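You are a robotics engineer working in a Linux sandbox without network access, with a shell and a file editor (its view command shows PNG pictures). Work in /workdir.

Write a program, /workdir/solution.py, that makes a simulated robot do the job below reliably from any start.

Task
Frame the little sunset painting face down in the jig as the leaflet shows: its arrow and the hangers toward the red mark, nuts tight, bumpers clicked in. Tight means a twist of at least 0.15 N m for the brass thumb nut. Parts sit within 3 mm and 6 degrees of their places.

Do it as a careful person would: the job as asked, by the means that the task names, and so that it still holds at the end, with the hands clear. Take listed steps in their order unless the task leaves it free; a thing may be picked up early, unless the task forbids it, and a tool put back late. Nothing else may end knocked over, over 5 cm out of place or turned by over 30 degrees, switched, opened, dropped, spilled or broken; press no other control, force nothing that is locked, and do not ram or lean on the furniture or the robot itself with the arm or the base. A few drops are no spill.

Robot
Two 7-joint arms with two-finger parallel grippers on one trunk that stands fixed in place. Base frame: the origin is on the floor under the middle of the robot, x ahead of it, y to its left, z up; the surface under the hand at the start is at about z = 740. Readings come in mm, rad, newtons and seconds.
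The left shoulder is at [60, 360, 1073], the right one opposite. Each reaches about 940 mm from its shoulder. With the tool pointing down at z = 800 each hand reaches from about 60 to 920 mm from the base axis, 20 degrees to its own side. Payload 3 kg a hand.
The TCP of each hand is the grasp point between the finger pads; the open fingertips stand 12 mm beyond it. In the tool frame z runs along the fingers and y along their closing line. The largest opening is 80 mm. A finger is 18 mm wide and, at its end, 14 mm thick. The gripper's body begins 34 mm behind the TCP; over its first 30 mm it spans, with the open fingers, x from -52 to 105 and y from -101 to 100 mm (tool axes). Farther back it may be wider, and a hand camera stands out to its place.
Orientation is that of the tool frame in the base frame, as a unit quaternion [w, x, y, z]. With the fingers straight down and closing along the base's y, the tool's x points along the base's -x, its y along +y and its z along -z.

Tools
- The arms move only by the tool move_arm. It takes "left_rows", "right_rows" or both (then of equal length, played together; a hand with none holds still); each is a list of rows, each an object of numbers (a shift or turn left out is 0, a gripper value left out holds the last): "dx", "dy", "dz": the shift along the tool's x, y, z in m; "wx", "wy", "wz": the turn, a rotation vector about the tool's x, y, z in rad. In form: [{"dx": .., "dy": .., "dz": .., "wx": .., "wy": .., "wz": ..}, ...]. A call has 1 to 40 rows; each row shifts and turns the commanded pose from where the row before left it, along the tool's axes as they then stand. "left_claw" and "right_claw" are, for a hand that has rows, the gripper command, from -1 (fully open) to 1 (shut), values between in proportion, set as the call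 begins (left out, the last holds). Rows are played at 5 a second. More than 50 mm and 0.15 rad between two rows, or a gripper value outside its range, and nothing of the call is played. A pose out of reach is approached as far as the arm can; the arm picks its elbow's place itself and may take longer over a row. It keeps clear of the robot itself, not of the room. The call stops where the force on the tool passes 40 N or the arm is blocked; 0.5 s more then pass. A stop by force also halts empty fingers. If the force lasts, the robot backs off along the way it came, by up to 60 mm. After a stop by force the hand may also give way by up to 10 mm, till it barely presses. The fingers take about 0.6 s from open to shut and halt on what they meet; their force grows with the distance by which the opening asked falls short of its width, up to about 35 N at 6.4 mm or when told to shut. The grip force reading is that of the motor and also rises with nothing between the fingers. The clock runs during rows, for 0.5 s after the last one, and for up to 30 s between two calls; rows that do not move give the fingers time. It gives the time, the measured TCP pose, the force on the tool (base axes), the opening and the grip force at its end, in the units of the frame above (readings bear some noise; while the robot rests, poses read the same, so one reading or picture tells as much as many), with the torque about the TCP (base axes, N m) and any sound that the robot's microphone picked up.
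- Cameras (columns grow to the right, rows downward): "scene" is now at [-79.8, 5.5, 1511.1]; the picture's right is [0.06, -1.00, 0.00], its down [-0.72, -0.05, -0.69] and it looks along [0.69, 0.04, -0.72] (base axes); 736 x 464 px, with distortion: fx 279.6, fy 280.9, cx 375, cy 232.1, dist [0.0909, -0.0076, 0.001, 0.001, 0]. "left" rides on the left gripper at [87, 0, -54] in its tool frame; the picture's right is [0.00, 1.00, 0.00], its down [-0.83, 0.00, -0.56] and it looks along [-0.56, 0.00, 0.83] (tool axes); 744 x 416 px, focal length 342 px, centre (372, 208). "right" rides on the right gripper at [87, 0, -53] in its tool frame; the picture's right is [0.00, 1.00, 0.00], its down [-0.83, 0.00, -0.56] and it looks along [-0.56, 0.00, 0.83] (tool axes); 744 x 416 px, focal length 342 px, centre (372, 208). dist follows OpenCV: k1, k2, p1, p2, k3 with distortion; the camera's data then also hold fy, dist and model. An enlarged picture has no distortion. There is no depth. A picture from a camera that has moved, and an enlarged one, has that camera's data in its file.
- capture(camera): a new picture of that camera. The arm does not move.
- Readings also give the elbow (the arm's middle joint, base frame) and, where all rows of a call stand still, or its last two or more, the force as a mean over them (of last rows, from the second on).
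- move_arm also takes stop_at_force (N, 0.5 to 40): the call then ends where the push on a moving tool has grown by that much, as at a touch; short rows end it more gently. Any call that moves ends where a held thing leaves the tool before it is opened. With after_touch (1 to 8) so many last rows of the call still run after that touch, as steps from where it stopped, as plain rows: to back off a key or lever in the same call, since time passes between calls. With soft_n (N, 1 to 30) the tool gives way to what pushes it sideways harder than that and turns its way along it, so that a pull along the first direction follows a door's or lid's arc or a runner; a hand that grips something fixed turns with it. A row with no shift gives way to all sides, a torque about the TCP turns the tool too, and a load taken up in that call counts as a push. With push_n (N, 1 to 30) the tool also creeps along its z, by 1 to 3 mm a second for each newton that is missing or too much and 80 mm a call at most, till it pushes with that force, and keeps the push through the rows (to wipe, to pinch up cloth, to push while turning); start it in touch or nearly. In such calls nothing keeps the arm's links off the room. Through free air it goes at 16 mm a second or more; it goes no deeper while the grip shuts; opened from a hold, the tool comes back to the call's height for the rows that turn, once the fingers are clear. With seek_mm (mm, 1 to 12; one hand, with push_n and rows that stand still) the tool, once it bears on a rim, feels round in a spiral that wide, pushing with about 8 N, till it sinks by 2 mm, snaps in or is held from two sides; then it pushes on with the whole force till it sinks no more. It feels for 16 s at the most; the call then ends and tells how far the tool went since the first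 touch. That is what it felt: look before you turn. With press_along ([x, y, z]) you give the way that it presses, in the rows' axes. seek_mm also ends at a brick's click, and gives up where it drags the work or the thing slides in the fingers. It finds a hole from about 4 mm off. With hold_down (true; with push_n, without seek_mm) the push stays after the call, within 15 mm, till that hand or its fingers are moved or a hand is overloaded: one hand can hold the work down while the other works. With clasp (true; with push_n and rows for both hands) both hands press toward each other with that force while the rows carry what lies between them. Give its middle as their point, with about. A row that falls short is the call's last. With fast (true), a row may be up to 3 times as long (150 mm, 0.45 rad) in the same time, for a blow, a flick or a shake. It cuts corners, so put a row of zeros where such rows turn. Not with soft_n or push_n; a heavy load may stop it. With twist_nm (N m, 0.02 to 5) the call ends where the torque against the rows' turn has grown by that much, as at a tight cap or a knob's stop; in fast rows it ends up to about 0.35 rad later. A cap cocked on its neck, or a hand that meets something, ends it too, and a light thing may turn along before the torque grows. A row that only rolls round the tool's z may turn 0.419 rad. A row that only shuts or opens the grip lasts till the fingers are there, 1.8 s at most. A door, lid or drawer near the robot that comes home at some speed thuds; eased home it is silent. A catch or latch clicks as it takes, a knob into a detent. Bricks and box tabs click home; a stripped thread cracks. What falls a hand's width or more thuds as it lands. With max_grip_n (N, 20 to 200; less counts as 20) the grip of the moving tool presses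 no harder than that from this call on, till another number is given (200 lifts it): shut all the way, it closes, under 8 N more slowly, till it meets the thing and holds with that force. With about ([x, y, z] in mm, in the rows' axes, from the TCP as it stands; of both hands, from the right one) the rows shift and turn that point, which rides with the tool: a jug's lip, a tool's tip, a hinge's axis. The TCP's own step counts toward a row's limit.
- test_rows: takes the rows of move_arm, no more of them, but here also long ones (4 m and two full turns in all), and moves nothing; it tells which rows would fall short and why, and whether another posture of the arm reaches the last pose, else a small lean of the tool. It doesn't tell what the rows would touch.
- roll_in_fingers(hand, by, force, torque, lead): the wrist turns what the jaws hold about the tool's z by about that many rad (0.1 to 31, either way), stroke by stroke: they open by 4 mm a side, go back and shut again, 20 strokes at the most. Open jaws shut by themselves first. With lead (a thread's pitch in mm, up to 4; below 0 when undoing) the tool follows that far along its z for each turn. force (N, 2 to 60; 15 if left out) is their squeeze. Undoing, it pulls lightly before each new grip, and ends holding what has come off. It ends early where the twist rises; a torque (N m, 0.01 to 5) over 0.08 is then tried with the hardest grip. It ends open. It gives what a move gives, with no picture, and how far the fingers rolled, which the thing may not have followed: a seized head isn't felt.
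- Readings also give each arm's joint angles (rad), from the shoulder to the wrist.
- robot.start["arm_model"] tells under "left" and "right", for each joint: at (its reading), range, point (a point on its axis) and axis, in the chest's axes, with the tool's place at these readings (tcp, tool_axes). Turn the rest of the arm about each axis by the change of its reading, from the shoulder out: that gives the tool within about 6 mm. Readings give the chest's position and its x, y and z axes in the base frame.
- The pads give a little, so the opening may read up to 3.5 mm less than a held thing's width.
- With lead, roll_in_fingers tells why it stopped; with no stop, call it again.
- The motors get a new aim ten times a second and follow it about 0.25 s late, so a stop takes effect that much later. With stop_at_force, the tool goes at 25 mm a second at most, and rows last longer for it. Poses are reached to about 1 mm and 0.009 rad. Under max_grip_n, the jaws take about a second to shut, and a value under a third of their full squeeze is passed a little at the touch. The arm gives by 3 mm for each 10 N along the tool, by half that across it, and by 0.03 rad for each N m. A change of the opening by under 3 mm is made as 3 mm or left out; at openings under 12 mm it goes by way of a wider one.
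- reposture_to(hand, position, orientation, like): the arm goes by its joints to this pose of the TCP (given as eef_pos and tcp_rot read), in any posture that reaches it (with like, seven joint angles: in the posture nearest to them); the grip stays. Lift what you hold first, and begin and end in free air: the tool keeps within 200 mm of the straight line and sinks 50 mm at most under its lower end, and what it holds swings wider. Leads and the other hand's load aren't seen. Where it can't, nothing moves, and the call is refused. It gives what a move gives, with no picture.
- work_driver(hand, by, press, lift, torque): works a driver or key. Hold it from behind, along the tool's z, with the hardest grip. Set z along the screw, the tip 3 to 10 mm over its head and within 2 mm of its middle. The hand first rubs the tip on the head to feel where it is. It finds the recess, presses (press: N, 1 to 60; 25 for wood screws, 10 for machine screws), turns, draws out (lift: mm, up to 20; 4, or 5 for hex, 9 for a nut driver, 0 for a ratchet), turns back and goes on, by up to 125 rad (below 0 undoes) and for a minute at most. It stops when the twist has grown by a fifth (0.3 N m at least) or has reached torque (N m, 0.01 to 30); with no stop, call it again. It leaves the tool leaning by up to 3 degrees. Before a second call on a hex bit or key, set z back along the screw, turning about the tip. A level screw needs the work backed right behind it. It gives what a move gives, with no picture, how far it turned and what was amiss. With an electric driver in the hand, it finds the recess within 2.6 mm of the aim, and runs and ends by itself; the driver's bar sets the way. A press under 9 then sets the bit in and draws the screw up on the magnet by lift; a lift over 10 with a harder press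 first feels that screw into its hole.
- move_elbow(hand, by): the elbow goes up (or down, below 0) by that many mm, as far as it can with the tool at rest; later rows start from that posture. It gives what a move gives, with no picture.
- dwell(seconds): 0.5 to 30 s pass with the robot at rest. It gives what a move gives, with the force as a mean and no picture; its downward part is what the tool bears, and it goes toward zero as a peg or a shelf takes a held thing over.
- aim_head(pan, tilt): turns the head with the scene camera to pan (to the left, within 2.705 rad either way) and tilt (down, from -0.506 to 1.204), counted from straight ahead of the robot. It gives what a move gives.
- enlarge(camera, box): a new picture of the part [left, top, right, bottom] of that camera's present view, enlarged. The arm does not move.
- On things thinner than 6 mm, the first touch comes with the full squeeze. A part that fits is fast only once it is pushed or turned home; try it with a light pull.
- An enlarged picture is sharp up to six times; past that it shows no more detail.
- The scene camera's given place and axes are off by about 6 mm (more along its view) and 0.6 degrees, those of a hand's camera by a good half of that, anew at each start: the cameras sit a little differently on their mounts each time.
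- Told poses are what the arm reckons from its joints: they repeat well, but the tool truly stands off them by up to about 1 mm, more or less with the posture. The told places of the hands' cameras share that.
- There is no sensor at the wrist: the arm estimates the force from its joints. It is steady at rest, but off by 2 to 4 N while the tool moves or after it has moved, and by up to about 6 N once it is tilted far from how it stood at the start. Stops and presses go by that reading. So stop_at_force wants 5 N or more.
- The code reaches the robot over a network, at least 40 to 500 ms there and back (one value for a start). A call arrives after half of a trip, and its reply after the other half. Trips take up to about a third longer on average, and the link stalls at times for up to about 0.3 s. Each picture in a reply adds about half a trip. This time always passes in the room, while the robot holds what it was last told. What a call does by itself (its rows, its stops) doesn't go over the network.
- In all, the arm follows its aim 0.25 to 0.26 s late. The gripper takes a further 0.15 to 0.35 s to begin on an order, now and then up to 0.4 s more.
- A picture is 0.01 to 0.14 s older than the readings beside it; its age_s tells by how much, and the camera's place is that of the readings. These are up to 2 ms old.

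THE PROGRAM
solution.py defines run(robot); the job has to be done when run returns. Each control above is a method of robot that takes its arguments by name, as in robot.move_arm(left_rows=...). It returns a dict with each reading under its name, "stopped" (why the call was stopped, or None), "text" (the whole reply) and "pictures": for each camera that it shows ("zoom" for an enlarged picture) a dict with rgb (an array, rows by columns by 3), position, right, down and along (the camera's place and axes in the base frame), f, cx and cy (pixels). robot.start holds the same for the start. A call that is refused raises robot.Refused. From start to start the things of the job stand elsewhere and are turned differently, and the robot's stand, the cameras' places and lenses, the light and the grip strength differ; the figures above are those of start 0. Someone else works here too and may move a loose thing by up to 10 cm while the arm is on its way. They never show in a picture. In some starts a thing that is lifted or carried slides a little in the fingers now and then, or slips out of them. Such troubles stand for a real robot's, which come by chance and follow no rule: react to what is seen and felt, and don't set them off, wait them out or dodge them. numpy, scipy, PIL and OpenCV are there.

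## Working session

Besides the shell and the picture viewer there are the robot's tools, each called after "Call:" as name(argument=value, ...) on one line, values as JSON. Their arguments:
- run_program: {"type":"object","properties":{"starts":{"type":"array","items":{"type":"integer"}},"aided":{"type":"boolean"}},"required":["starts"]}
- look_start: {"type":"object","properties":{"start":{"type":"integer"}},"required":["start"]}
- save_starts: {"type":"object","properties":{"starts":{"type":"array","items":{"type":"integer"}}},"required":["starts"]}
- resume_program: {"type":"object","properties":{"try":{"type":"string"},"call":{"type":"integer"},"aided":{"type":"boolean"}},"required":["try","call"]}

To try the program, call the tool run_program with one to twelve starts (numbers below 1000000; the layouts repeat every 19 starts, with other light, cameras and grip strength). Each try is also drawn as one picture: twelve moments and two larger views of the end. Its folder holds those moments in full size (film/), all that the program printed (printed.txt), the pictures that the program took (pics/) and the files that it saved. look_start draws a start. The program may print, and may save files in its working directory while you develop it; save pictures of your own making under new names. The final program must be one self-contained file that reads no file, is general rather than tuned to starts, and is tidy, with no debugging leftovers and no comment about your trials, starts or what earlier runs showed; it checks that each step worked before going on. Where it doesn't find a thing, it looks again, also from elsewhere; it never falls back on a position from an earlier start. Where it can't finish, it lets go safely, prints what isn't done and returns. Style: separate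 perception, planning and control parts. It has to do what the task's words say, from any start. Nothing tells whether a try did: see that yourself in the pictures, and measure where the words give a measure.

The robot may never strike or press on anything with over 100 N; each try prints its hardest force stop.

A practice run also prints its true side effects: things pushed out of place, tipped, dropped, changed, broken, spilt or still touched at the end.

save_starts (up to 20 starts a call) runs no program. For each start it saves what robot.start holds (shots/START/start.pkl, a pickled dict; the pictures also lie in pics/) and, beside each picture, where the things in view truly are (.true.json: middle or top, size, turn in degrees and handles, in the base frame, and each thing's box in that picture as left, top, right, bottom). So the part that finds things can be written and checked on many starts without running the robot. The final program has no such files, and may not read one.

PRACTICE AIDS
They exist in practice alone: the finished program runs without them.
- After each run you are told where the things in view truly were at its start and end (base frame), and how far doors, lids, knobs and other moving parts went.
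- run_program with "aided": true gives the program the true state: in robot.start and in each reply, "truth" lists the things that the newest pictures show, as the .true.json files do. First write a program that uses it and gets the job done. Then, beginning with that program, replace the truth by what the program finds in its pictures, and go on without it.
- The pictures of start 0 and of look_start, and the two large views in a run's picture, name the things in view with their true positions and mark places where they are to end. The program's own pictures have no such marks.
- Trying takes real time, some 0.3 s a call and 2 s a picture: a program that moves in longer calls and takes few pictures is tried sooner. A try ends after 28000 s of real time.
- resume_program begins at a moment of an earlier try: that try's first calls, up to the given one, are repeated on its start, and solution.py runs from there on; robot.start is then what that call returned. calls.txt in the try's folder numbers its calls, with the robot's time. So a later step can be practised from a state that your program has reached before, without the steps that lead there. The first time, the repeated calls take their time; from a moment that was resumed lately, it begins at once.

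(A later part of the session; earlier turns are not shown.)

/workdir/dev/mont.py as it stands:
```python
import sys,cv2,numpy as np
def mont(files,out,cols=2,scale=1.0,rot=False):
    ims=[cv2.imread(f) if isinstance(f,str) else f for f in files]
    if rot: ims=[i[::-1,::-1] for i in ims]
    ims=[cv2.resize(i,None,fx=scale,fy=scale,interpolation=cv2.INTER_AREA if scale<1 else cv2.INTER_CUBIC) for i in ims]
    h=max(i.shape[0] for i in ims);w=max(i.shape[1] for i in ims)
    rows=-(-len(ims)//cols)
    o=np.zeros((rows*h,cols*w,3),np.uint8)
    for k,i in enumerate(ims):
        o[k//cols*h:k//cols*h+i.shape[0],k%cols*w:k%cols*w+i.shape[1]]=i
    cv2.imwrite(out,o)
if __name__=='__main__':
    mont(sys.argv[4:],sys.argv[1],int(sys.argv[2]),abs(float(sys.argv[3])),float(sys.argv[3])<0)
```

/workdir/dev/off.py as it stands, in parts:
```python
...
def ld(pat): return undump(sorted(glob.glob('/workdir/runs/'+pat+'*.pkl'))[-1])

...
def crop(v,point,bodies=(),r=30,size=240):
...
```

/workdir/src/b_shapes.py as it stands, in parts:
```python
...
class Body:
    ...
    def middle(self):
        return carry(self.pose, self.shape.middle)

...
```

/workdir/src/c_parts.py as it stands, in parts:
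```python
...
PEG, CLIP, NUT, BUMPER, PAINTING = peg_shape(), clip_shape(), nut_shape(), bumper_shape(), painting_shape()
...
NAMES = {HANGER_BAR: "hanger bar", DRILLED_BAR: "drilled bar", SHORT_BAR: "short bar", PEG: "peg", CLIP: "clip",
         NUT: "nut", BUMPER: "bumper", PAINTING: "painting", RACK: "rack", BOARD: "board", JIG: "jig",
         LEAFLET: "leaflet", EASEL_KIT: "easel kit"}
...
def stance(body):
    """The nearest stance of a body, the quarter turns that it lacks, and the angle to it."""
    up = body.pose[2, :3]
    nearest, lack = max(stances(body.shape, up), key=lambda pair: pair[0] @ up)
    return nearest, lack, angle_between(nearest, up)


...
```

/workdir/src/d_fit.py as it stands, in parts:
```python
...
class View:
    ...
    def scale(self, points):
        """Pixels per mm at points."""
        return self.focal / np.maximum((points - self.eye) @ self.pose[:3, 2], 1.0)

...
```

Call:
run_program(starts=[21,24,25,32,27,29])

```text
start 21: the program ran to its end; ended at 1777 s after 977 calls; force stops 0; side effects: none; picture: runs/036_start21/film.png
truly, at the start (base frame, mm): hanger frame bar middle [630.0, 457.0, 760.0], turned 2.0 degrees; drilled frame bar middle [703.0, 296.0, 760.0], turned -8.0 degrees; short frame bar middle [732.0, 371.0, 760.0], turned -1.0 degrees; short frame bar middle [732.0, 552.0, 760.0], turned -23.0 degrees; yellow bow-tie peg middle [836.0, 27.0, 746.0], turned 113.0 degrees; white canvas clip middle [830.0, -58.0, 743.0], turned -72.0 degrees; yellow bow-tie peg middle [535.0, -190.0, 754.0], turned 39.0 degrees; white canvas clip middle [499.0, 80.0, 743.0], turned -108.0 degrees; yellow bow-tie peg middle [674.0, -387.0, 746.0], turned 33.0 degrees; white canvas clip middle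 [512.0, 19.0, 743.0], turned 159.0 degrees; yellow bow-tie peg middle [615.0, -109.0, 754.0], turned 93.0 degrees; white canvas clip middle [571.0, -183.0, 751.0], turned 171.0 degrees; little sunset painting middle [791.0, -208.0, 780.0], turned -91.0 degrees; brass thumb nut middle [509.0, 158.0, 745.0], turned -74.0 degrees; brass thumb nut middle [833.0, 73.0, 745.0], turned 10.0 degrees; brass thumb nut middle [663.0, -308.0, 753.0], turned -166.0 degrees
truly, at the end (base frame, mm): hanger frame bar middle [748.0, 104.0, 772.0], turned 90.0 degrees; drilled frame bar middle [600.0, 105.0, 772.0], turned -90.0 degrees; short frame bar middle [674.0, 205.0, 772.0], turned 180.0 degrees; short frame bar middle [674.0, 5.0, 772.0], turned 0.0 degrees; yellow bow-tie peg middle [749.0, 4.0, 766.0], turned -135.0 degrees; white canvas clip middle [675.0, 6.0, 773.0], turned 0.0 degrees; white canvas clip middle [747.0, 104.0, 773.0], turned 90.0 degrees; yellow bow-tie peg middle [600.0, 5.0, 766.0], turned 136.0 degrees; white canvas clip middle [601.0, 104.0, 773.0], turned -90.0 degrees; white canvas clip middle [674.0, 204.0, 773.0], turned 177.0 degrees; little sunset painting middle [674.0, 105.0, 765.0], turned 90.0 degrees; brass thumb nut middle [597.0, 105.0, 784.0], turned -166.0 degrees; brass thumb nut middle [674.0, 208.0, 784.0], turned -61.0 degrees; brass thumb nut middle [751.0, 104.0, 789.0], turned -127.0 degrees; brass thumb nut middle [674.0, 2.0, 784.0], turned 154.0 degrees; cork bumper middle [520.0, -364.0, 747.0], turned 93.0 degrees
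9 0.46 0.18] 12.25 3.6
  seated 0.02
CHECKPOINT painting call 471 t=884.2 real=1282
[471 d104] clip [ 571. -183.  751.] left lean 7 w14 -> ('clip', 1)
  closed 12.7 14 [ 0.05  0.   -0.22]
  enter True [ 0.31  0.01 -0.09] 14.81 2.8
  seated 1.38
[503 d111] clip [829. -58. 743.] right lean 17 w14 -> ('clip', 3)
  closed 13.0 14 [ 0.15 -0.   -0.1 ]
  enter True [ 0.01  0.19 -0.14] 14.78 -0.1
  seated 0.43
[536 d118] clip [512.  19. 743.] left lean 7 w14 -> ('clip', 2)
  closed 12.7 14 [0.04 0.   0.57]
  enter True [ 0.03 -0.2  -0.04] 14.33 3.2
  seated 1.5
[567 d125] clip [498.  80. 743.] left lean 7 w14 -> ('clip', 0)
  closed 12.7 14 [ 0.19 -0.    0.1 ]
  d129_load_clip s=0.87 [ 2.7 -0.1 -0.1  0.  -1.5 -0.5]
  enter True [-0.62  0.18  0.27] 14.27 1.4
  seated 2.37
CHECKPOINT clips call 598 t=1101.7 real=1474
[598 d132] nut [ 781. -324.  746.] right lean 0 w22 -> ('nut', 3)
  closed 20.3 21.8 [ 0.12  0.   -0.68]
  enter True [0.35 0.05 0.13] 10.05 0.3
  seated 3.84
  clip 0.87 0.64 nut 4.04
  tight -1.02 0.29 0.1
[691 d143] nut [ 662. -308.  754.] right lean 0 w22 -> ('nut', 2)
[695 d144] nut [833.  73. 746.] left lean 12 w22 -> ('nut', 1)
  closed 20.3 21.8 [ 0.4   0.   -0.53]
  enter True [ 0.53  0.41 -0.17] 9.72 2.8
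  seated 4.6
  clip 0.79 2.03 nut 4.07
  tight -0.85 0.46 0.23
[786 d155] nut [509. 158. 746.] left lean 0 w22 -> ('nut', 2)
  closed 20.0 21.8 [0.29 0.   0.12]
  enter True [ 0.12 -0.06 -0.24] 10.18 2.3
  seated 4.09
  clip 0.71 2.98 nut 4.09
  tight 1.01 0.16 -0.03
[872 d166] ! None
Setback: the nut is not tight yet.
  clip 0.8 1.72 nut 0.33
  tight -0.58 0.29 0.15
[907 d170] nut [ 660. -307.  750.] right lean 3 w22 -> (array([ 584., -146.,  748.]), 0)
  closed 19.0 21.87 [-0.31  0.   -0.83]
[925 d174] DRAG nut [ 586. -143.  747.] right lean 0
  touch 7.09 [1.1 1.8 0.9]
  dragged [19.09  5.65  7.09] [19.32  5.18  0.  ] [-1.8  2.2  5.6]
[936 d176] DRAG nut [ 597. -140.  747.] right lean 0
  touch 4.87 [ 0.7  2.1 -1. ]
  dragged [ 5.88 18.75  4.77] [ 5.18 19.32  0.  ] [0.2 0.  3.7]
[947 d178] nut [ 602. -127.  754.] left lean 0 w22 -> ('nut', 0)
  closed 19.2 21.8 [-0.53 -0.   -0.15]
  d182_load_nut s=0.61 [ 0.   1.6 -0.   0.   0.  -0. ]
  enter False [-0.42  1.06  0.09] 13.63 8.6
STOP[971] move_arm stopped in row 3 (left hand): it sank and bears again, or is held from two sides; the commanded pose is now th
Stopped: DEV time cap.
Not done: nut not in place, bumper not in place, bumper not in place.
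END calls=977 t=1776.9 real=2615 setbacks=4

start 24: the program ran to its end; ended at 894 s after 449 calls; force stops 3, the hardest at 60 N; side effects: none; picture: runs/036_start24/film.png
truly, at the start (base frame, mm): hanger frame bar middle [498.0, 395.0, 760.0], turned -178.0 degrees; drilled frame bar middle [580.0, 257.0, 760.0], turned -3.0 degrees; short frame bar middle [605.0, 320.0, 760.0], turned 7.0 degrees; short frame bar middle [555.0, 472.0, 760.0], turned -178.0 degrees; yellow bow-tie peg middle [408.0, 144.0, 746.0], turned 119.0 degrees; white canvas clip middle [422.0, -7.0, 743.0], turned 118.0 degrees; yellow bow-tie peg middle [499.0, -343.0, 754.0], turned -49.0 degrees; white canvas clip middle [642.0, -45.0, 755.0], turned 67.0 degrees; yellow bow-tie peg middle [439.0, -116.0, 746.0], turned 16.0 degrees; white canvas clip middle [557.0, -334.0, 756.0], turned 13.0 degrees; yellow bow-tie peg middle [608.0, -194.0, 746.0], turned 149.0 degrees; white canvas clip middle [592.0, 101.0, 755.0], turned -11.0 degrees; little sunset painting middle [713.0, -174.0, 780.0], turned -95.0 degrees; brass thumb nut middle [398.0, -68.0, 745.0], turned 119.0 degrees; brass thumb nut middle [721.0, 36.0, 745.0], turned 65.0 degrees; brass thumb nut middle [615.0, -407.0, 745.0], turned 114.0 degrees
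truly, at the end (base frame, mm): hanger frame bar middle [650.0, 56.0, 772.0], turned 90.0 degrees; drilled frame bar middle [501.0, 54.0, 775.0], turned -90.0 degrees; short frame bar middle [605.0, 320.0, 760.0], turned 7.0 degrees; short frame bar middle [555.0, 472.0, 760.0], turned -178.0 degrees; yellow bow-tie peg middle [408.0, 144.0, 746.0], turned 119.0 degrees; white canvas clip middle [422.0, -7.0, 743.0], turned 118.0 degrees; yellow bow-tie peg middle [499.0, -343.0, 754.0], turned -49.0 degrees; white canvas clip middle [754.0, 100.0, 743.0], turned 61.0 degrees; yellow bow-tie peg middle [439.0, -116.0, 746.0], turned 16.0 degrees; white canvas clip middle [557.0, -334.0, 756.0], turned 13.0 degrees; yellow bow-tie peg middle [608.0, -194.0, 746.0], turned 149.0 degrees; white canvas clip middle [481.0, -184.0, 751.0], turned 0.0 degrees; little sunset painting middle [713.0, -174.0, 780.0], turned -95.0 degrees; brass thumb nut middle [398.0, -68.0, 745.0], turned 119.0 degrees; brass thumb nut middle [721.0, 36.0, 745.0], turned 65.0 degrees; brass thumb nut middle [615.0, -407.0, 745.0], turned 114.0 degrees
640. -41. 755.]
Setback: the fingers missed the clip.
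[105 d13] clip [640. -41. 755.] left lean 14 w14 -> (array([749.,  99., 744.]), 0)
[108 d14] clip [641. -41. 755.] left lean 25 w42 -> (array([753., 103., 746.]), 7)
  closed 0.0 42 [-0.45  0.    2.31]
STOP[116] move_arm stopped in row 1 (left hand): the force on the tool passed its limit at 59 N (the readings are from after the 
[116 d16] ! [641. -41. 755.]
Setback: the fingers missed the clip.
[127 d18] clip [641. -41. 755.] right lean 25 w42 -> (array([ 481., -278.,  754.]), 7)
  closed 0.0 42 [-1.02  0.    1.86]
[136 d20] ! [642. -41. 755.]
Setback: the fingers missed the clip.
[146 d22] clip [642. -41. 755.] left lean 25 w42 -> (array([756., 102., 746.]), 7)
[149 d23] clip [644. -42. 755.] left lean 25 w42 -> (array([756., 102., 746.]), 7)
  closed 0.0 42 [ 0.97 -0.    1.67]
STOP[157] move_arm stopped in row 1 (left hand): the force on the tool passed its limit at 60 N (the readings are from after the 
[157 d25] ! [644. -43. 755.]
Setback: the fingers missed the clip.
[168 d27] DRAG clip [644. -43. 755.] right lean 0
  touch 1.38 [-0.1  0.9  1.1]
  dragged [-24.62  23.53  -1.22] [-24.75  24.75   0.  ] [ 0.7 -1.1 -0.5]
[179 d29] ! [619. -18. 755.]
Setback: the clip is not where it was.
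[189 d31] clip [639. -35. 755.] left lean 0 w14 -> (array([757.,  97., 744.]), 0)
  closed 13.0 14 [-0.23  0.    0.29]
[205 d35] hanger bar [498. 395. 760.] left lean 0 w26 -> ('bar', 0)
  closed 25.6 26.0 [ 0.13 -0.    0.19]
  d038_load_hanger_bar s=0.69 [-0.2  0.   0.  -0.  -1.9  0.6]
  down 0.13 [-2.1  0.9  4. ]
  result 0.82 [ 0.56 -0.46  0.   -0.   -0.01  0.12]
[229 d40] drilled bar [580. 257. 760.] left lean 0 w26 -> ('bar', 2)
  closed 25.6 26.0 [0.27 0.   0.93]
  d043_load_drilled_bar s=0.76 [-1.2  0.   0.  -0.   1.8 -0.5]
  down 2.85 [-4.1  3.8  8.1]
  d045_load_drilled_bar s=0.61 [-0.5  0.   0.  -0.   2.1  0.1]
  down 1.42 [-1.2  1.3  5.3]
  result 0.48 [ 0.35  0.51  0.01 -0.    0.   -0.1 ]
[261 d46] ! [485.  55. 752.]
Setback: the drilled bar is not in its place.
Stopped: no drilled bar is to be found.
Not done: drilled bar not in place, short bar not in place, short bar not in place, peg not in place, peg not in place, peg not in place, peg not in place, painting not in place, clip not in place, clip not in place, clip not in place, clip not in place, nut not in place, nut not in place, nut not in place, nut not in place, bumper not in place, bumper not in place.
END calls=449 t=893.5 real=1371 setbacks=7

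start 25: the program ran to its end; ended at 993 s after 528 calls; force stops 1, the hardest at 40 N; side effects: none; picture: runs/036_start25/film.png
truly, at the start (base frame, mm): hanger frame bar middle [657.0, 332.0, 760.0], turned -3.0 degrees; drilled frame bar middle [589.0, 184.0, 760.0], turned -172.0 degrees; short frame bar middle [627.0, 261.0, 760.0], turned 6.0 degrees; short frame bar middle [640.0, 418.0, 760.0], turned 10.0 degrees; yellow bow-tie peg middle [556.0, -210.0, 754.0], turned 27.0 degrees; white canvas clip middle [447.0, -196.0, 743.0], turned 151.0 degrees; yellow bow-tie peg middle [744.0, -171.0, 746.0], turned -145.0 degrees; white canvas clip middle [447.0, -335.0, 743.0], turned 24.0 degrees; yellow bow-tie peg middle [449.0, -262.0, 746.0], turned 94.0 degrees; white canvas clip middle [514.0, -193.0, 748.0], turned 156.0 degrees; yellow bow-tie peg middle [475.0, -91.0, 746.0], turned 45.0 degrees; white canvas clip middle [544.0, -380.0, 751.0], turned -52.0 degrees; little sunset painting middle [743.0, -316.0, 780.0], turned -93.0 degrees; brass thumb nut middle [523.0, -470.0, 745.0], turned 80.0 degrees; brass thumb nut middle [540.0, -429.0, 753.0], turned 45.0 degrees; brass thumb nut middle [464.0, -16.0, 745.0], turned -164.0 degrees
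truly, at the end (base frame, mm): hanger frame bar middle [700.0, 5.0, 772.0], turned 90.0 degrees; drilled frame bar middle [550.0, 6.0, 772.0], turned -90.0 degrees; short frame bar middle [625.0, 105.0, 772.0], turned -180.0 degrees; short frame bar middle [625.0, -95.0, 772.0], turned 0.0 degrees; yellow bow-tie peg middle [701.0, -95.0, 766.0], turned 45.0 degrees; white canvas clip middle [447.0, -196.0, 743.0], turned 151.0 degrees; yellow bow-tie peg middle [550.0, 106.0, 766.0], turned -135.0 degrees; white canvas clip middle [447.0, -335.0, 743.0], turned 24.0 degrees; yellow bow-tie peg middle [550.0, -96.0, 766.0], turned 133.0 degrees; white canvas clip middle [514.0, -193.0, 748.0], turned 156.0 degrees; white canvas clip middle [544.0, -380.0, 751.0], turned -52.0 degrees; little sunset painting middle [627.0, 5.0, 773.0], turned 90.0 degrees; brass thumb nut middle [523.0, -470.0, 745.0], turned 80.0 degrees; brass thumb nut middle [540.0, -429.0, 753.0], turned 45.0 degrees; brass thumb nut middle [464.0, -16.0, 745.0], turned -164.0 degrees; brass thumb nut middle [804.0, -67.0, 745.0], turned 74.0 degrees
  down 0.73 [-1.4 -1.1  2.4]
  result 0.88 [ 0.36 -0.3   0.   -0.   -0.01  0.1 ]
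[70 d5] drilled bar [590. 184. 761.] left lean 0 w26 -> ('bar', 2)
  closed 25.7 26.0 [ 0.27 -0.    0.06]
  down 3.2 [-1.4  1.7  3.3]
  d010_load_drilled_bar s=0.61 [-0.7  0.   0.  -0.   2.3 -0.1]
  down 1.6 [-1.8 -0.7  6.4]
  result 0.87 [-1.02  0.03  0.01 -0.   -0.01  0.02]
[103 d11] short bar [628. 261. 761.] left lean 0 w26 -> ('bar', 1)
  closed 25.4 26.0 [0.03 0.   0.18]
  down -0.04 [-0.2 -1.4  1.2]
  result 0.85 [ 0.16 -0.6   0.01 -0.    0.01 -0.01]
[125 d16] short bar [641. 418. 760.] left lean 0 w26 -> ('bar', 3)
  closed 25.4 26.0 [-0.51 -0.   -0.26]
  down 0.51 [-0.5  0.3  2.9]
  result 0.78 [-0.26 -0.37  0.01 -0.   -0.01 -0.08]
CHECKPOINT bars call 147 t=284.3 real=792
[147 d21] peg [ 449. -263.  747.] right lean 0 w10 -> ('peg', 2)
  closed 9.9 10.5 [ 0.43 -0.    0.22]
  enter True [-0.12  0.27 -0.04] 9.22 0.9
  seated 0.0
  pressed -0.59
[182 d31] peg [ 556. -211.  755.] right lean 0 w10 -> ('peg', 3)
[188 d33] ! [ 556. -211.  755.]
Setback: the peg is not where it was.
[197 d35] peg [ 554. -308.  755.] right lean 0 w10 -> ('peg', 3)
  closed 9.6 10.5 [-0.1   0.   -0.22]
  enter True [-0.05  0.77 -0.17] 9.39 2.8
  seated 0.0
  pressed -0.61
[230 d45] peg [ 744. -172.  747.] right lean 0 w10 -> ('peg', 1)
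  closed 9.9 10.5 [0.69 0.   0.19]
  enter True [ 0.12  0.06 -0.14] 9.41 1.6
  seated 0.0
STOP[260] move_arm stopped in row 2 (left hand): the force on the tool passed its limit at 40 N (the readings are from after the 
  pressed -0.04
[263 d55] peg [476. -91. 747.] left lean 0 w10 -> ('peg', 0)
  closed 10.2 10.5 [-0.19  0.    0.43]
  enter True [ 0.39 -0.59 -0.02] 8.69 -0.1
  seated 0.0
  pressed 0.02
CHECKPOINT pegs call 297 t=560.1 real=1052
  painting 0.8
  painting 0.75
  offer 0.74 [-2.55  2.15  0.53  0.24 -0.09 -0.1 ]
  offer 0.79 [-0.2  -0.28 -0.01 -0.11 -0.09  0.05]
  enter False [0.24 0.56 0.18] 15.92 -0.1
STOP[335] move_arm stopped in row 3 (left hand): it sank and bears again, or is held from two sides; the commanded pose is now th
  seek True [ 1.26 -0.1   7.53  0.28 -4.02  0.28]
[340 d81] ! [627.   5. 765.]
Setback: the painting is not in its place.
Stopped: no painting is to be found.
Not done: painting not in place, clip not in place, clip not in place, clip not in place, clip not in place, nut not in place, nut not in place, nut not in place, nut not in place, bumper not in place, bumper not in place.
END calls=528 t=992.6 real=1358 setbacks=2

start 32: the program ran to its end; ended at 1821 s after 1137 calls; force stops 2, the hardest at 40 N; side effects: none; picture: runs/036_start32/film.png
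truly, at the start (base frame, mm): hanger frame bar middle [601.0, 487.0, 760.0], turned -1.0 degrees; drilled frame bar middle [625.0, 356.0, 760.0], turned -3.0 degrees; short frame bar middle [596.0, 414.0, 760.0], turned -2.0 degrees; short frame bar middle [810.0, 559.0, 760.0], turned -177.0 degrees; yellow bow-tie peg middle [468.0, 26.0, 746.0], turned -111.0 degrees; white canvas clip middle [704.0, 201.0, 755.0], turned 93.0 degrees; yellow bow-tie peg middle [501.0, -218.0, 754.0], turned 33.0 degrees; white canvas clip middle [635.0, 174.0, 755.0], turned -164.0 degrees; yellow bow-tie peg middle [633.0, -8.0, 746.0], turned 152.0 degrees; white canvas clip middle [452.0, 74.0, 743.0], turned -99.0 degrees; yellow bow-tie peg middle [792.0, 118.0, 746.0], turned 159.0 degrees; white canvas clip middle [626.0, -268.0, 748.0], turned 141.0 degrees; little sunset painting middle [746.0, -162.0, 780.0], turned -88.0 degrees; brass thumb nut middle [729.0, -303.0, 745.0], turned 121.0 degrees; brass thumb nut middle [454.0, -127.0, 745.0], turned 90.0 degrees; brass thumb nut middle [635.0, -113.0, 749.0], turned -118.0 degrees
truly, at the end (base frame, mm): hanger frame bar middle [699.0, 154.0, 772.0], turned 90.0 degrees; drilled frame bar middle [550.0, 155.0, 772.0], turned -90.0 degrees; short frame bar middle [624.0, 254.0, 772.0], turned 179.0 degrees; short frame bar middle [624.0, 55.0, 772.0], turned 0.0 degrees; white canvas clip middle [625.0, 56.0, 773.0], turned 0.0 degrees; white canvas clip middle [698.0, 154.0, 773.0], turned 90.0 degrees; white canvas clip middle [624.0, 254.0, 773.0], turned 177.0 degrees; white canvas clip middle [551.0, 154.0, 773.0], turned -91.0 degrees; little sunset painting middle [624.0, 154.0, 765.0], turned 90.0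 degrees; brass thumb nut middle [624.0, 51.0, 784.0], turned 168.0 degrees; brass thumb nut middle [624.0, 257.0, 784.0], turned -9.0 degrees; brass thumb nut middle [538.0, -44.0, 753.0], turned 124.0 degrees; brass thumb nut middle [548.0, -92.0, 753.0], turned -160.0 degrees; cork bumper middle [525.0, -3.0, 755.0], turned 89.0 degrees; cork bumper middle [682.0, -204.0, 747.0], turned -118.0 degrees; wing nut middle [510.0, 740.0, 757.0], turned -90.0 degrees
46.] right lean 0
  touch 8.56 [-2.  -1.6  2.3]
  dragged [-13.71  13.85   8.56] [-14.14  14.14   0.  ] [ 2.8 -3.   5.7]
[987 d206] DRAG nut [562. -51. 747.] right lean 0
  touch 6.58 [-0.3 -1.7  1.2]
  dragged [-19.37   6.03   6.48] [-19.32   5.18   0.  ] [ 2.5 -1.6  5.1]
[998 d208] DRAG nut [551. -48. 748.] right lean 0
  touch 6.21 [ 0.5 -1.8 -1.7]
  dragged [-19.29   4.36   6.21] [-19.32   5.18   0.  ] [ 3.3 -2.8  5.2]
[1009 d210] DRAG nut [535. -44. 751.] right lean 0
[1013 d211] DRAG nut [536. -43. 745.] right lean 0
  touch 9.34 [ 2.5 -2.5  0.9]
  dragged [20.24  0.54  9.34] [20.  0.  0.] [-2.  -0.7  5.1]
[1023 d213] DRAG nut [552. -42. 747.] right lean 0
  touch 4.56 [ 1.3 -1.7  1. ]
  dragged [-19.65  -0.02   4.36] [-20.   0.   0.] [ 3.1 -3.   4.8]
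[1034 d215] DRAG nut [534. -44. 750.] right lean 0
  touch 4.94 [ 1.6 -3.   0.5]
  dragged [18.79  0.63  5.14] [20.  0.  0.] [-1.9 -2.5  4.8]
[1045 d217] DRAG nut [551. -43. 749.] right lean 0
[1049 d218] DRAG nut [550. -44. 747.] right lean 0
  touch 7.81 [ 0.  -1.9 -0.1]
  dragged [-19.13   0.23   7.71] [-20.   0.   0.] [ 4.6 -3.   4.6]
[1059 d220] DRAG nut [532. -42. 748.] right lean 0
  touch 6.55 [ 0.9 -2.7  1.9]
  dragged [20.15  0.23  6.65] [20.  0.  0.] [-2.1 -1.5  4.3]
[1070 d222] DRAG nut [550. -42. 747.] right lean 0
[1074 d223] DRAG nut [552. -44. 747.] right lean 0
  touch 6.87 [ 1.7 -2.6  1.2]
  dragged [-18.82   0.6    6.97] [-20.   0.   0.] [ 4.  -0.9  4.2]
[1084 d225] DRAG nut [538. -43. 747.] right lean 0
  touch 7.2 [ 1.5 -2.5  0.3]
  dragged [ -9.3  -16.41   7.4 ] [-10.   -17.32   0.  ] [2.8 0.5 4. ]
[1095 d227] DRAG nut [529. -58. 747.] right lean 0
  touch 7.37 [ 1.1 -2.   0.2]
  dragged [19.57  1.26  7.17] [20.  0.  0.] [-0.8 -2.3  5. ]
[1106 d229] DRAG nut [548. -59. 750.] right lean 0
  touch 6.8 [ 0.1 -1.6  1.3]
  dragged [-8.67 16.65  6.6 ] [-10.    17.32   0.  ] [ 2.  -4.1  4. ]
[1117 d231] DRAG nut [541. -43. 749.] right lean 0
[1121 d232] nut [538. -43. 747.] right lean 8 w22 -> (array([536., -85., 749.]), 0)
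[1124 d233] nut [537. -43. 747.] right lean 3 w22 -> (array([536., -85., 749.]), 0)
[1127 d234] DRAG nut [538. -43. 750.] right lean 0
[1130 d235] DRAG nut [541. -44. 745.] right lean 0
STOP[1135] move_arm stopped in row 3 (right hand): the force on the tool passed its limit at 40 N (the readings are from after the
Stopped: DEV time cap.
Not done: nut not in place, nut not in place, bumper not in place, bumper not in place.
END calls=1137 t=1821.0 real=2602 setbacks=3

start 27: the program ran to its end; ended at 599 s after 286 calls; force stops 1, the hardest at 40 N; side effects: none; picture: runs/036_start27/film.png
truly, at the start (base frame, mm): hanger frame bar middle [518.0, 500.0, 760.0], turned -3.0 degrees; drilled frame bar middle [538.0, 346.0, 760.0], turned 6.0 degrees; short frame bar middle [470.0, 420.0, 760.0], turned -179.0 degrees; short frame bar middle [623.0, 608.0, 760.0], turned 0.0 degrees; yellow bow-tie peg middle [685.0, -46.0, 746.0], turned 130.0 degrees; white canvas clip middle [560.0, -315.0, 743.0], turned -15.0 degrees; yellow bow-tie peg middle [371.0, -260.0, 751.0], turned 6.0 degrees; white canvas clip middle [737.0, -59.0, 743.0], turned 68.0 degrees; yellow bow-tie peg middle [615.0, -27.0, 746.0], turned 0.0 degrees; white canvas clip middle [459.0, -52.0, 751.0], turned 67.0 degrees; yellow bow-tie peg middle [372.0, -292.0, 746.0], turned 138.0 degrees; white canvas clip middle [363.0, -83.0, 747.0], turned -70.0 degrees; little sunset painting middle [626.0, -171.0, 780.0], turned -88.0 degrees; brass thumb nut middle [375.0, 9.0, 745.0], turned -161.0 degrees; brass thumb nut middle [610.0, -276.0, 745.0], turned 59.0 degrees; brass thumb nut middle [346.0, -180.0, 745.0], turned -175.0 degrees
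truly, at the end (base frame, mm): hanger frame bar middle [600.0, 156.0, 772.0], turned 90.0 degrees; drilled frame bar middle [477.0, 182.0, 779.0], turned -64.0 degrees; short frame bar middle [470.0, 420.0, 760.0], turned -179.0 degrees; short frame bar middle [623.0, 608.0, 760.0], turned 0.0 degrees; yellow bow-tie peg middle [685.0, -46.0, 746.0], turned 130.0 degrees; white canvas clip middle [560.0, -315.0, 743.0], turned -15.0 degrees; yellow bow-tie peg middle [371.0, -260.0, 751.0], turned 6.0 degrees; white canvas clip middle [737.0, -59.0, 743.0], turned 68.0 degrees; yellow bow-tie peg middle [615.0, -27.0, 746.0], turned 0.0 degrees; white canvas clip middle [459.0, -52.0, 751.0], turned 67.0 degrees; yellow bow-tie peg middle [372.0, -292.0, 746.0], turned 138.0 degrees; white canvas clip middle [363.0, -83.0, 747.0], turned -70.0 degrees; little sunset painting middle [626.0, -171.0, 780.0], turned -88.0 degrees; brass thumb nut middle [375.0, 9.0, 745.0], turned -161.0 degrees; brass thumb nut middle [610.0, -276.0, 745.0], turned 59.0 degrees; brass thumb nut middle [346.0, -180.0, 745.0], turned -175.0 degrees
pa100/2.0 dr76 sh74 ha72 sh64 cl79 cl76/0.11 pe85 pe86 cl72 cl66 pe80 bu85/1.0 pe75/0.37 bu78/1.0 nu70 nu71 nu72 cl44 nu68 cl43/1.4 | missing {} ['ji', 'le', 'ea', 'ra', 'bo']
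CHECKPOINT survey call 46 t=79.8 real=676
[46 d0] hanger bar [518. 501. 760.] left lean 0 w26 -> ('bar', 0)
[52 d2] ! [518. 500. 760.]
Setback: the hanger bar is not where it was.
[61 d4] hanger bar [600. 541. 759.] left lean 12 w26 -> ('bar', 0)
  closed 25.7 26.0 [-0.63 -0.    0.6 ]
  down 4.22 [-1.7 -0.5 -1. ]
  d009_load_hanger_bar s=0.71 [-3.3 -0.   0.4 -0.1  3.9 -0.2]
  down 0.91 [-0.1  0.2  5.6]
  result 0.82 [ 0.91 -0.43  0.    0.   -0.    0.11]
[92 d10] drilled bar [538. 346. 760.] left lean 0 w26 -> ('bar', 2)
  closed 25.7 26.0 [-0.1   0.    0.24]
  down 14.86 [ 0.  -0.3  0.5]
  d015_load_drilled_bar s=0.29 [ 0.  -0.1 -0.  -0.  -0.1  0.3]
  down 10.25 [ 1.4 -2.2 -0.6]
  d016_load_drilled_bar s=0.51 [-1.   0.2 -0.1  0.  -1.4 -0.6]
STOP[129] move_arm stopped in row 9 (left hand): the force on the tool passed its limit at 40 N (the readings are from after the 
  down 5.38 [-0.4  0.5 -0.4]
[130 d16] ! None
Setback: the drilled bar does not go down into the jig.
[138 d17] drilled bar [535. 345. 760.] left lean 0 w26 -> ('bar', 2)
  closed 25.7 26.0 [-0.04 -0.    0.08]
  d020_load_drilled_bar s=0.70 [-1.7  0.1  0.  -0.   2.  -0.5]
STOP[150] reposture_to stopped (left hand): the held thing left the tool; the commanded pose is now the measured one
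HEARD[150] thud
[151 d20] ! [470. 182. 876.]
Setback: the drilled bar slipped out of the fingers.
REFUSED reposture_to it found no way there; nothing moved
[284 d50] ! [959. 155. 759.]
Setback: neither hand gets at the drilled bar.
[284 d50] ! [959. 155. 759.]
Setback: neither hand gets at the drilled bar.
[284 d50] ! [959. 155. 759.]
Setback: neither hand gets at the drilled bar.
[284 d50] ! [959. 155. 759.]
Setback: neither hand gets at the drilled bar.
[284 d50] ! [959. 155. 759.]
Setback: neither hand gets at the drilled bar.
[284 d50] ! [959. 155. 759.]
Stopped: DEV setback cap: neither hand gets at the drilled bar.
Not done: drilled bar not in place, short bar not in place, short bar not in place, peg not in place, peg not in place, peg not in place, peg not in place, painting not in place, clip not in place, clip not in place, clip not in place, clip not in place, nut not in place, nut not in place, nut not in place, nut not in place, bumper not in place, bumper not in place.
END calls=285 t=598.6 real=1055 setbacks=9

start 29: the program ran to its end; ended at 1660 s after 906 calls; force stops 0; side effects: none; picture: runs/036_start29/film.png
truly, at the start (base frame, mm): hanger frame bar middle [726.0, 446.0, 760.0], turned 3.0 degrees; drilled frame bar middle [715.0, 300.0, 760.0], turned -8.0 degrees; short frame bar middle [606.0, 366.0, 760.0], turned -1.0 degrees; short frame bar middle [766.0, 568.0, 760.0], turned -15.0 degrees; yellow bow-tie peg middle [522.0, 107.0, 746.0], turned 155.0 degrees; white canvas clip middle [528.0, 266.0, 743.0], turned 132.0 degrees; yellow bow-tie peg middle [586.0, -101.0, 754.0], turned -25.0 degrees; white canvas clip middle [541.0, -212.0, 748.0], turned -103.0 degrees; yellow bow-tie peg middle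 [550.0, -358.0, 746.0], turned -166.0 degrees; white canvas clip middle [740.0, -79.0, 743.0], turned -154.0 degrees; yellow bow-tie peg middle [813.0, -363.0, 746.0], turned 133.0 degrees; white canvas clip middle [500.0, -88.0, 743.0], turned -84.0 degrees; little sunset painting middle [803.0, -237.0, 780.0], turned -91.0 degrees; brass thumb nut middle [533.0, 56.0, 745.0], turned -105.0 degrees; brass thumb nut middle [635.0, -370.0, 745.0], turned 3.0 degrees; brass thumb nut middle [489.0, -243.0, 745.0], turned -59.0 degrees
truly, at the end (base frame, mm): hanger frame bar middle [750.0, 104.0, 772.0], turned 90.0 degrees; drilled frame bar middle [600.0, 104.0, 772.0], turned -90.0 degrees; short frame bar middle [675.0, 204.0, 772.0], turned 179.0 degrees; short frame bar middle [675.0, 5.0, 772.0], turned 0.0 degrees; white canvas clip middle [748.0, 104.0, 773.0], turned 90.0 degrees; white canvas clip middle [675.0, 204.0, 773.0], turned 177.0 degrees; yellow bow-tie peg middle [750.0, 4.0, 766.0], turned -137.0 degrees; white canvas clip middle [675.0, 6.0, 773.0], turned 0.0 degrees; yellow bow-tie peg middle [600.0, 4.0, 766.0], turned 135.0 degrees; white canvas clip middle [602.0, 104.0, 773.0], turned -90.0 degrees; little sunset painting middle [675.0, 104.0, 765.0], turned 90.0 degrees; brass thumb nut middle [675.0, 207.0, 784.0], turned 168.0 degrees; brass thumb nut middle [675.0, 2.0, 784.0], turned 63.0 degrees; brass thumb nut middle [586.0, -190.0, 753.0], turned -39.0 degrees; brass thumb nut middle [597.0, 104.0, 784.0], turned -163.0 degrees; cork bumper middle [596.0, -135.0, 755.0], turned -98.0 degrees
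 0.04  0.16 -0.07] 9.19 0.0
  seated 0.0
  pressed 0.17
CHECKPOINT pegs call 370 t=701.0 real=1207
  painting 0.73
  painting 0.74
  d084_load_painting s=0.84 [-1.6 -0.   0.  -0.1  0.  -0.4]
  offer 0.74 [-2.05  1.64  0.37  0.39  0.39  0.22]
  offer 0.79 [ 0.2  -0.32 -0.57 -0.45  0.09  0.06]
  enter True [-0.29  0.07 -0.28] 12.53 1.1
  seated -0.46
CHECKPOINT painting call 416 t=790.6 real=1291
[416 d97] clip [ 542. -213.  749.] left lean 0 w14 -> ('clip', 1)
  closed 12.9 14 [ 0.04 -0.    0.61]
  enter True [ 0.17 -0.1   0.1 ] 14.57 1.2
  seated 1.26
[446 d104] clip [500. -89. 743.] left lean 7 w14 -> ('clip', 2)
  closed 12.9 14 [-0.01 -0.   -0.2 ]
  enter True [ 0.04 -0.2   0.04] 14.48 0.9
  seated 0.51
[478 d111] clip [741. -79. 743.] right lean 7 w14 -> ('clip', 3)
  closed 12.9 14 [-0.02 -0.    0.41]
  enter True [-0.56  0.13  0.06] 14.48 -2.2
  seated -0.07
[511 d118] clip [528. 266. 743.] left lean 7 w14 -> ('clip', 0)
  closed 12.9 14 [0.17 0.   0.23]
  enter True [-0.42 -0.14  0.1 ] 14.56 2.1
  seated 0.81
CHECKPOINT clips call 544 t=1017.3 real=1481
[544 d125] nut [ 636. -370.  746.] right lean 0 w22 -> ('nut', 3)
  closed 20.7 21.8 [ 0.9   0.   -0.54]
  enter True [0.02 0.17 0.08] 9.84 -1.4
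  seated 4.64
  clip 0.91 0.21 nut 4.42
  tight -1.08 0.17 -0.05
[635 d136] nut [ 510. -367.  746.] right lean 0 w22 -> ('nut', 2)
  closed 20.7 21.8 [-0.18 -0.   -0.49]
  enter False [-0.29  0.3  -0.08] 12.92 5.5
STOP[658] move_arm stopped in row 3 (right hand): it sank and bears again, or is held from two sides; the commanded pose is now t
  seek True [ 0.51  1.31  5.71 -0.09  0.24 -0.08]
  seated 4.14
  clip 0.83 0.75 nut 4.13
  tight -0.17 0.2 -0.0
[727 d147] nut [ 489. -243.  746.] right lean 24 w22 -> ('nut', 0)
[731 d148] nut [533.  55. 746.] left lean 0 w22 -> ('nut', 1)
  closed 20.4 21.8 [0.05 0.   0.01]
  enter True [0.45 0.07 0.04] 9.48 1.6
  seated 4.22
  clip 0.82 1.79 nut 4.4
  tight 0.75 0.06 -0.08
[813 d159] ! None
Setback: the nut is not tight yet.
  clip 0.8 2.34 nut 0.68
  tight 0.31 0.12 -0.11
[843 d163] ! None
Setback: the nut is not tight yet.
  clip 0.82 2.24 nut 0.38
  tight -0.77 0.26 0.05
[878 d167] nut [ 487. -243.  742.] right lean 1 w22 -> (array([ 573., -189.,  749.]), 0)
  closed 19.8 21.87 [ 0.09 -0.    0.33]
[896 d171] DRAG nut [ 574. -189.  748.] right lean 0
  touch 6.23 [-0.9 -1.7 -3. ]
Stopped: DEV time cap.
Not done: nut not in place, bumper not in place, bumper not in place.
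END calls=906 t=1659.8 real=2603 setbacks=3
```

```bash
cd /workdir; grep -l roll_in_fingers dev/*.py old/* 2>/dev/null; cat > /tmp/t.py <<'E'
exec(open('/workdir/dev/off.py').read())
ims=[]
for pat in ('036_start21/d144','036_start21/d171','036_start21/d174','036_start29/d148','036_start29/d171','036_start32/d207','036_start24/d012','036_start24/d013','036_start24/d016','036_start24/d020'):
    v,b=ld(pat); print(pat,NAMES[b[0].shape],b[0].middle.round(1),stance(b[0])[1:],round(v.scale(b[0].middle),1)); ims.append(crop(v,b[0].middle,b,22 if b[0].shape is NUT else 40,300))
cv2.imwrite('/tmp/m.png',np.vstack([np.hstack(ims[:5]),np.hstack(ims[5:])]))
E
python3 /tmp/t.py; sed -n 3,16p runs/036_start24/printed.txt | cut -c1-170
```

```text
dev/x11.py
dev/x9.py
036_start21/d144 nut [ 660.3 -306.8  749.7] (0, 5.173156757576162) 6.4
036_start21/d171 nut [ 661.7 -308.   753.9] (0, 0.0005832323938483751) 6.7
036_start21/d174 nut [ 585.7 -142.6  747.1] (0, 2.3427491975686356) 6.4
036_start29/d148 nut [ 487.1 -242.9  742.2] (0, 2.7247397720432778) 6.4
036_start29/d171 nut [ 574.4 -188.9  748.4] (0, 4.3781712320648944) 6.4
036_start32/d207 nut [562.1 -51.7 747.1] (2, 7.520467394209243) 6.7
[46 d0] clip [592. 101. 755.] right lean 0 w14 -> (array([ 481., -190.,  752.]), 0)
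  closed 13.0 14 [-0.04 -0.    0.06]
[62 d4] DRAG clip [643. -45. 755.] right lean 0
  touch 1.66 [-0.4  0.3  0.1]
  dragged [-24.12  25.54  -1.14] [-24.75  24.75   0.  ] [-0.6 -0.9  0.8]
[73 d6] ! [618. -20. 755.]
Setback: the clip is not where it was.
[83 d8] clip [640. -40. 755.] left lean 7 w14 -> (array([757., 145., 744.]), 0)
[86 d9] clip [640. -41. 755.] left lean 25 w42 -> (array([756., 102., 746.]), 7)
  closed 0.0 42 [ 0.47 -0.    2.04]
STOP[94] move_arm stopped in row 1 (left hand): the force on the tool passed its limit at 54 N (the readings are from after the 
[94 d11] ! [640. -41. 755.]
Setback: the fingers missed the clip.
[105 d13] clip [640. -41. 755.] left lean 14 w14 -> (array([749.,  99., 744.]), 0)Traceback (most recent call last):
  File "/tmp/t.py", line 4, in <module>
    v,b=ld(pat); print(pat,NAMES[b[0].shape],b[0].middle.round(1),stance(b[0])[1:],round(v.scale(b[0].middle),1)); ims.append(crop(v,b[0].middle,b,22 if b[0].shape is NUT else 40,300))
                                 ~^^^
IndexError: tuple index out of range
```

View /tmp/m.png

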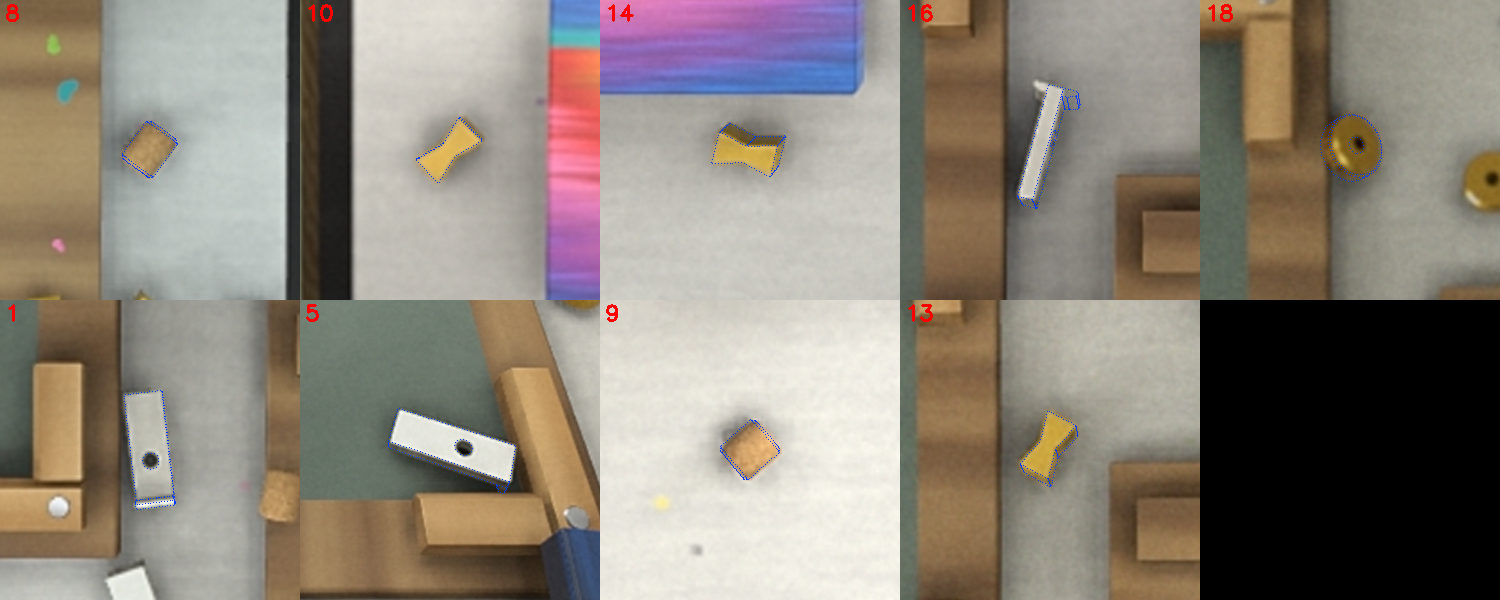

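```bash
cd /workdir; cat > /tmp/t.py <<'E'
exec(open('/workdir/dev/off.py').read())
ims=[]
for pat in ('036_start21/d144','036_start21/d171','036_start21/d174','036_start29/d148','036_start29/d171','036_start32/d207','036_start24/d009','036_start24/d010','036_start24/d011','036_start24/d020'):
    v,b=ld(pat); print(pat,NAMES[b[0].shape],b[0].middle.round(1),stance(b[0])[1:],round(v.scale(b[0].middle),1)); ims.append(crop(v,b[0].middle,b,18 if b[0].shape is NUT else 40,300))
cv2.imwrite('/tmp/m.png',np.vstack([np.hstack(ims[:5]),np.hstack(ims[5:])]))
E
python3 /tmp/t.py | tail -4; grep -n -B3 -A6 roll_in_fingers dev/x11.py | cut -c1-260 | head -40
```

```text
036_start24/d009 clip [640.4 -40.7 755.1] (0, 0.0023352338675570444) 5.0
036_start24/d010 clip [640.1 -40.3 755.1] (0, 0.006493308045091203) 7.0
036_start24/d011 clip [640.  -40.7 755.1] (0, 0.011236724541711061) 9.2
036_start24/d020 clip [642.1 -41.4 755.1] (0, 0.0009079476303361993) 9.2
18-        say(k,round(arm.joints[6]-q,2),o,height(),t0,tq,f,(arm.pose-goal)[:3,3],crew.link.readings['time_s'],bool(st),crew.link.readings.pop('heard',''))
19-        stops+=bool(st)
20-        if stops==2: break
21:    r=crew.link.call('roll_in_fingers',hand=arm.side,by=3,force=25,torque=0.35,lead=0.8); print({k:v for k,v in r.items() if k not in robot.start},r['stopped']); arm.aim=arm.pose; say(height())
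22-    checkpoint(crew,'nut')
```

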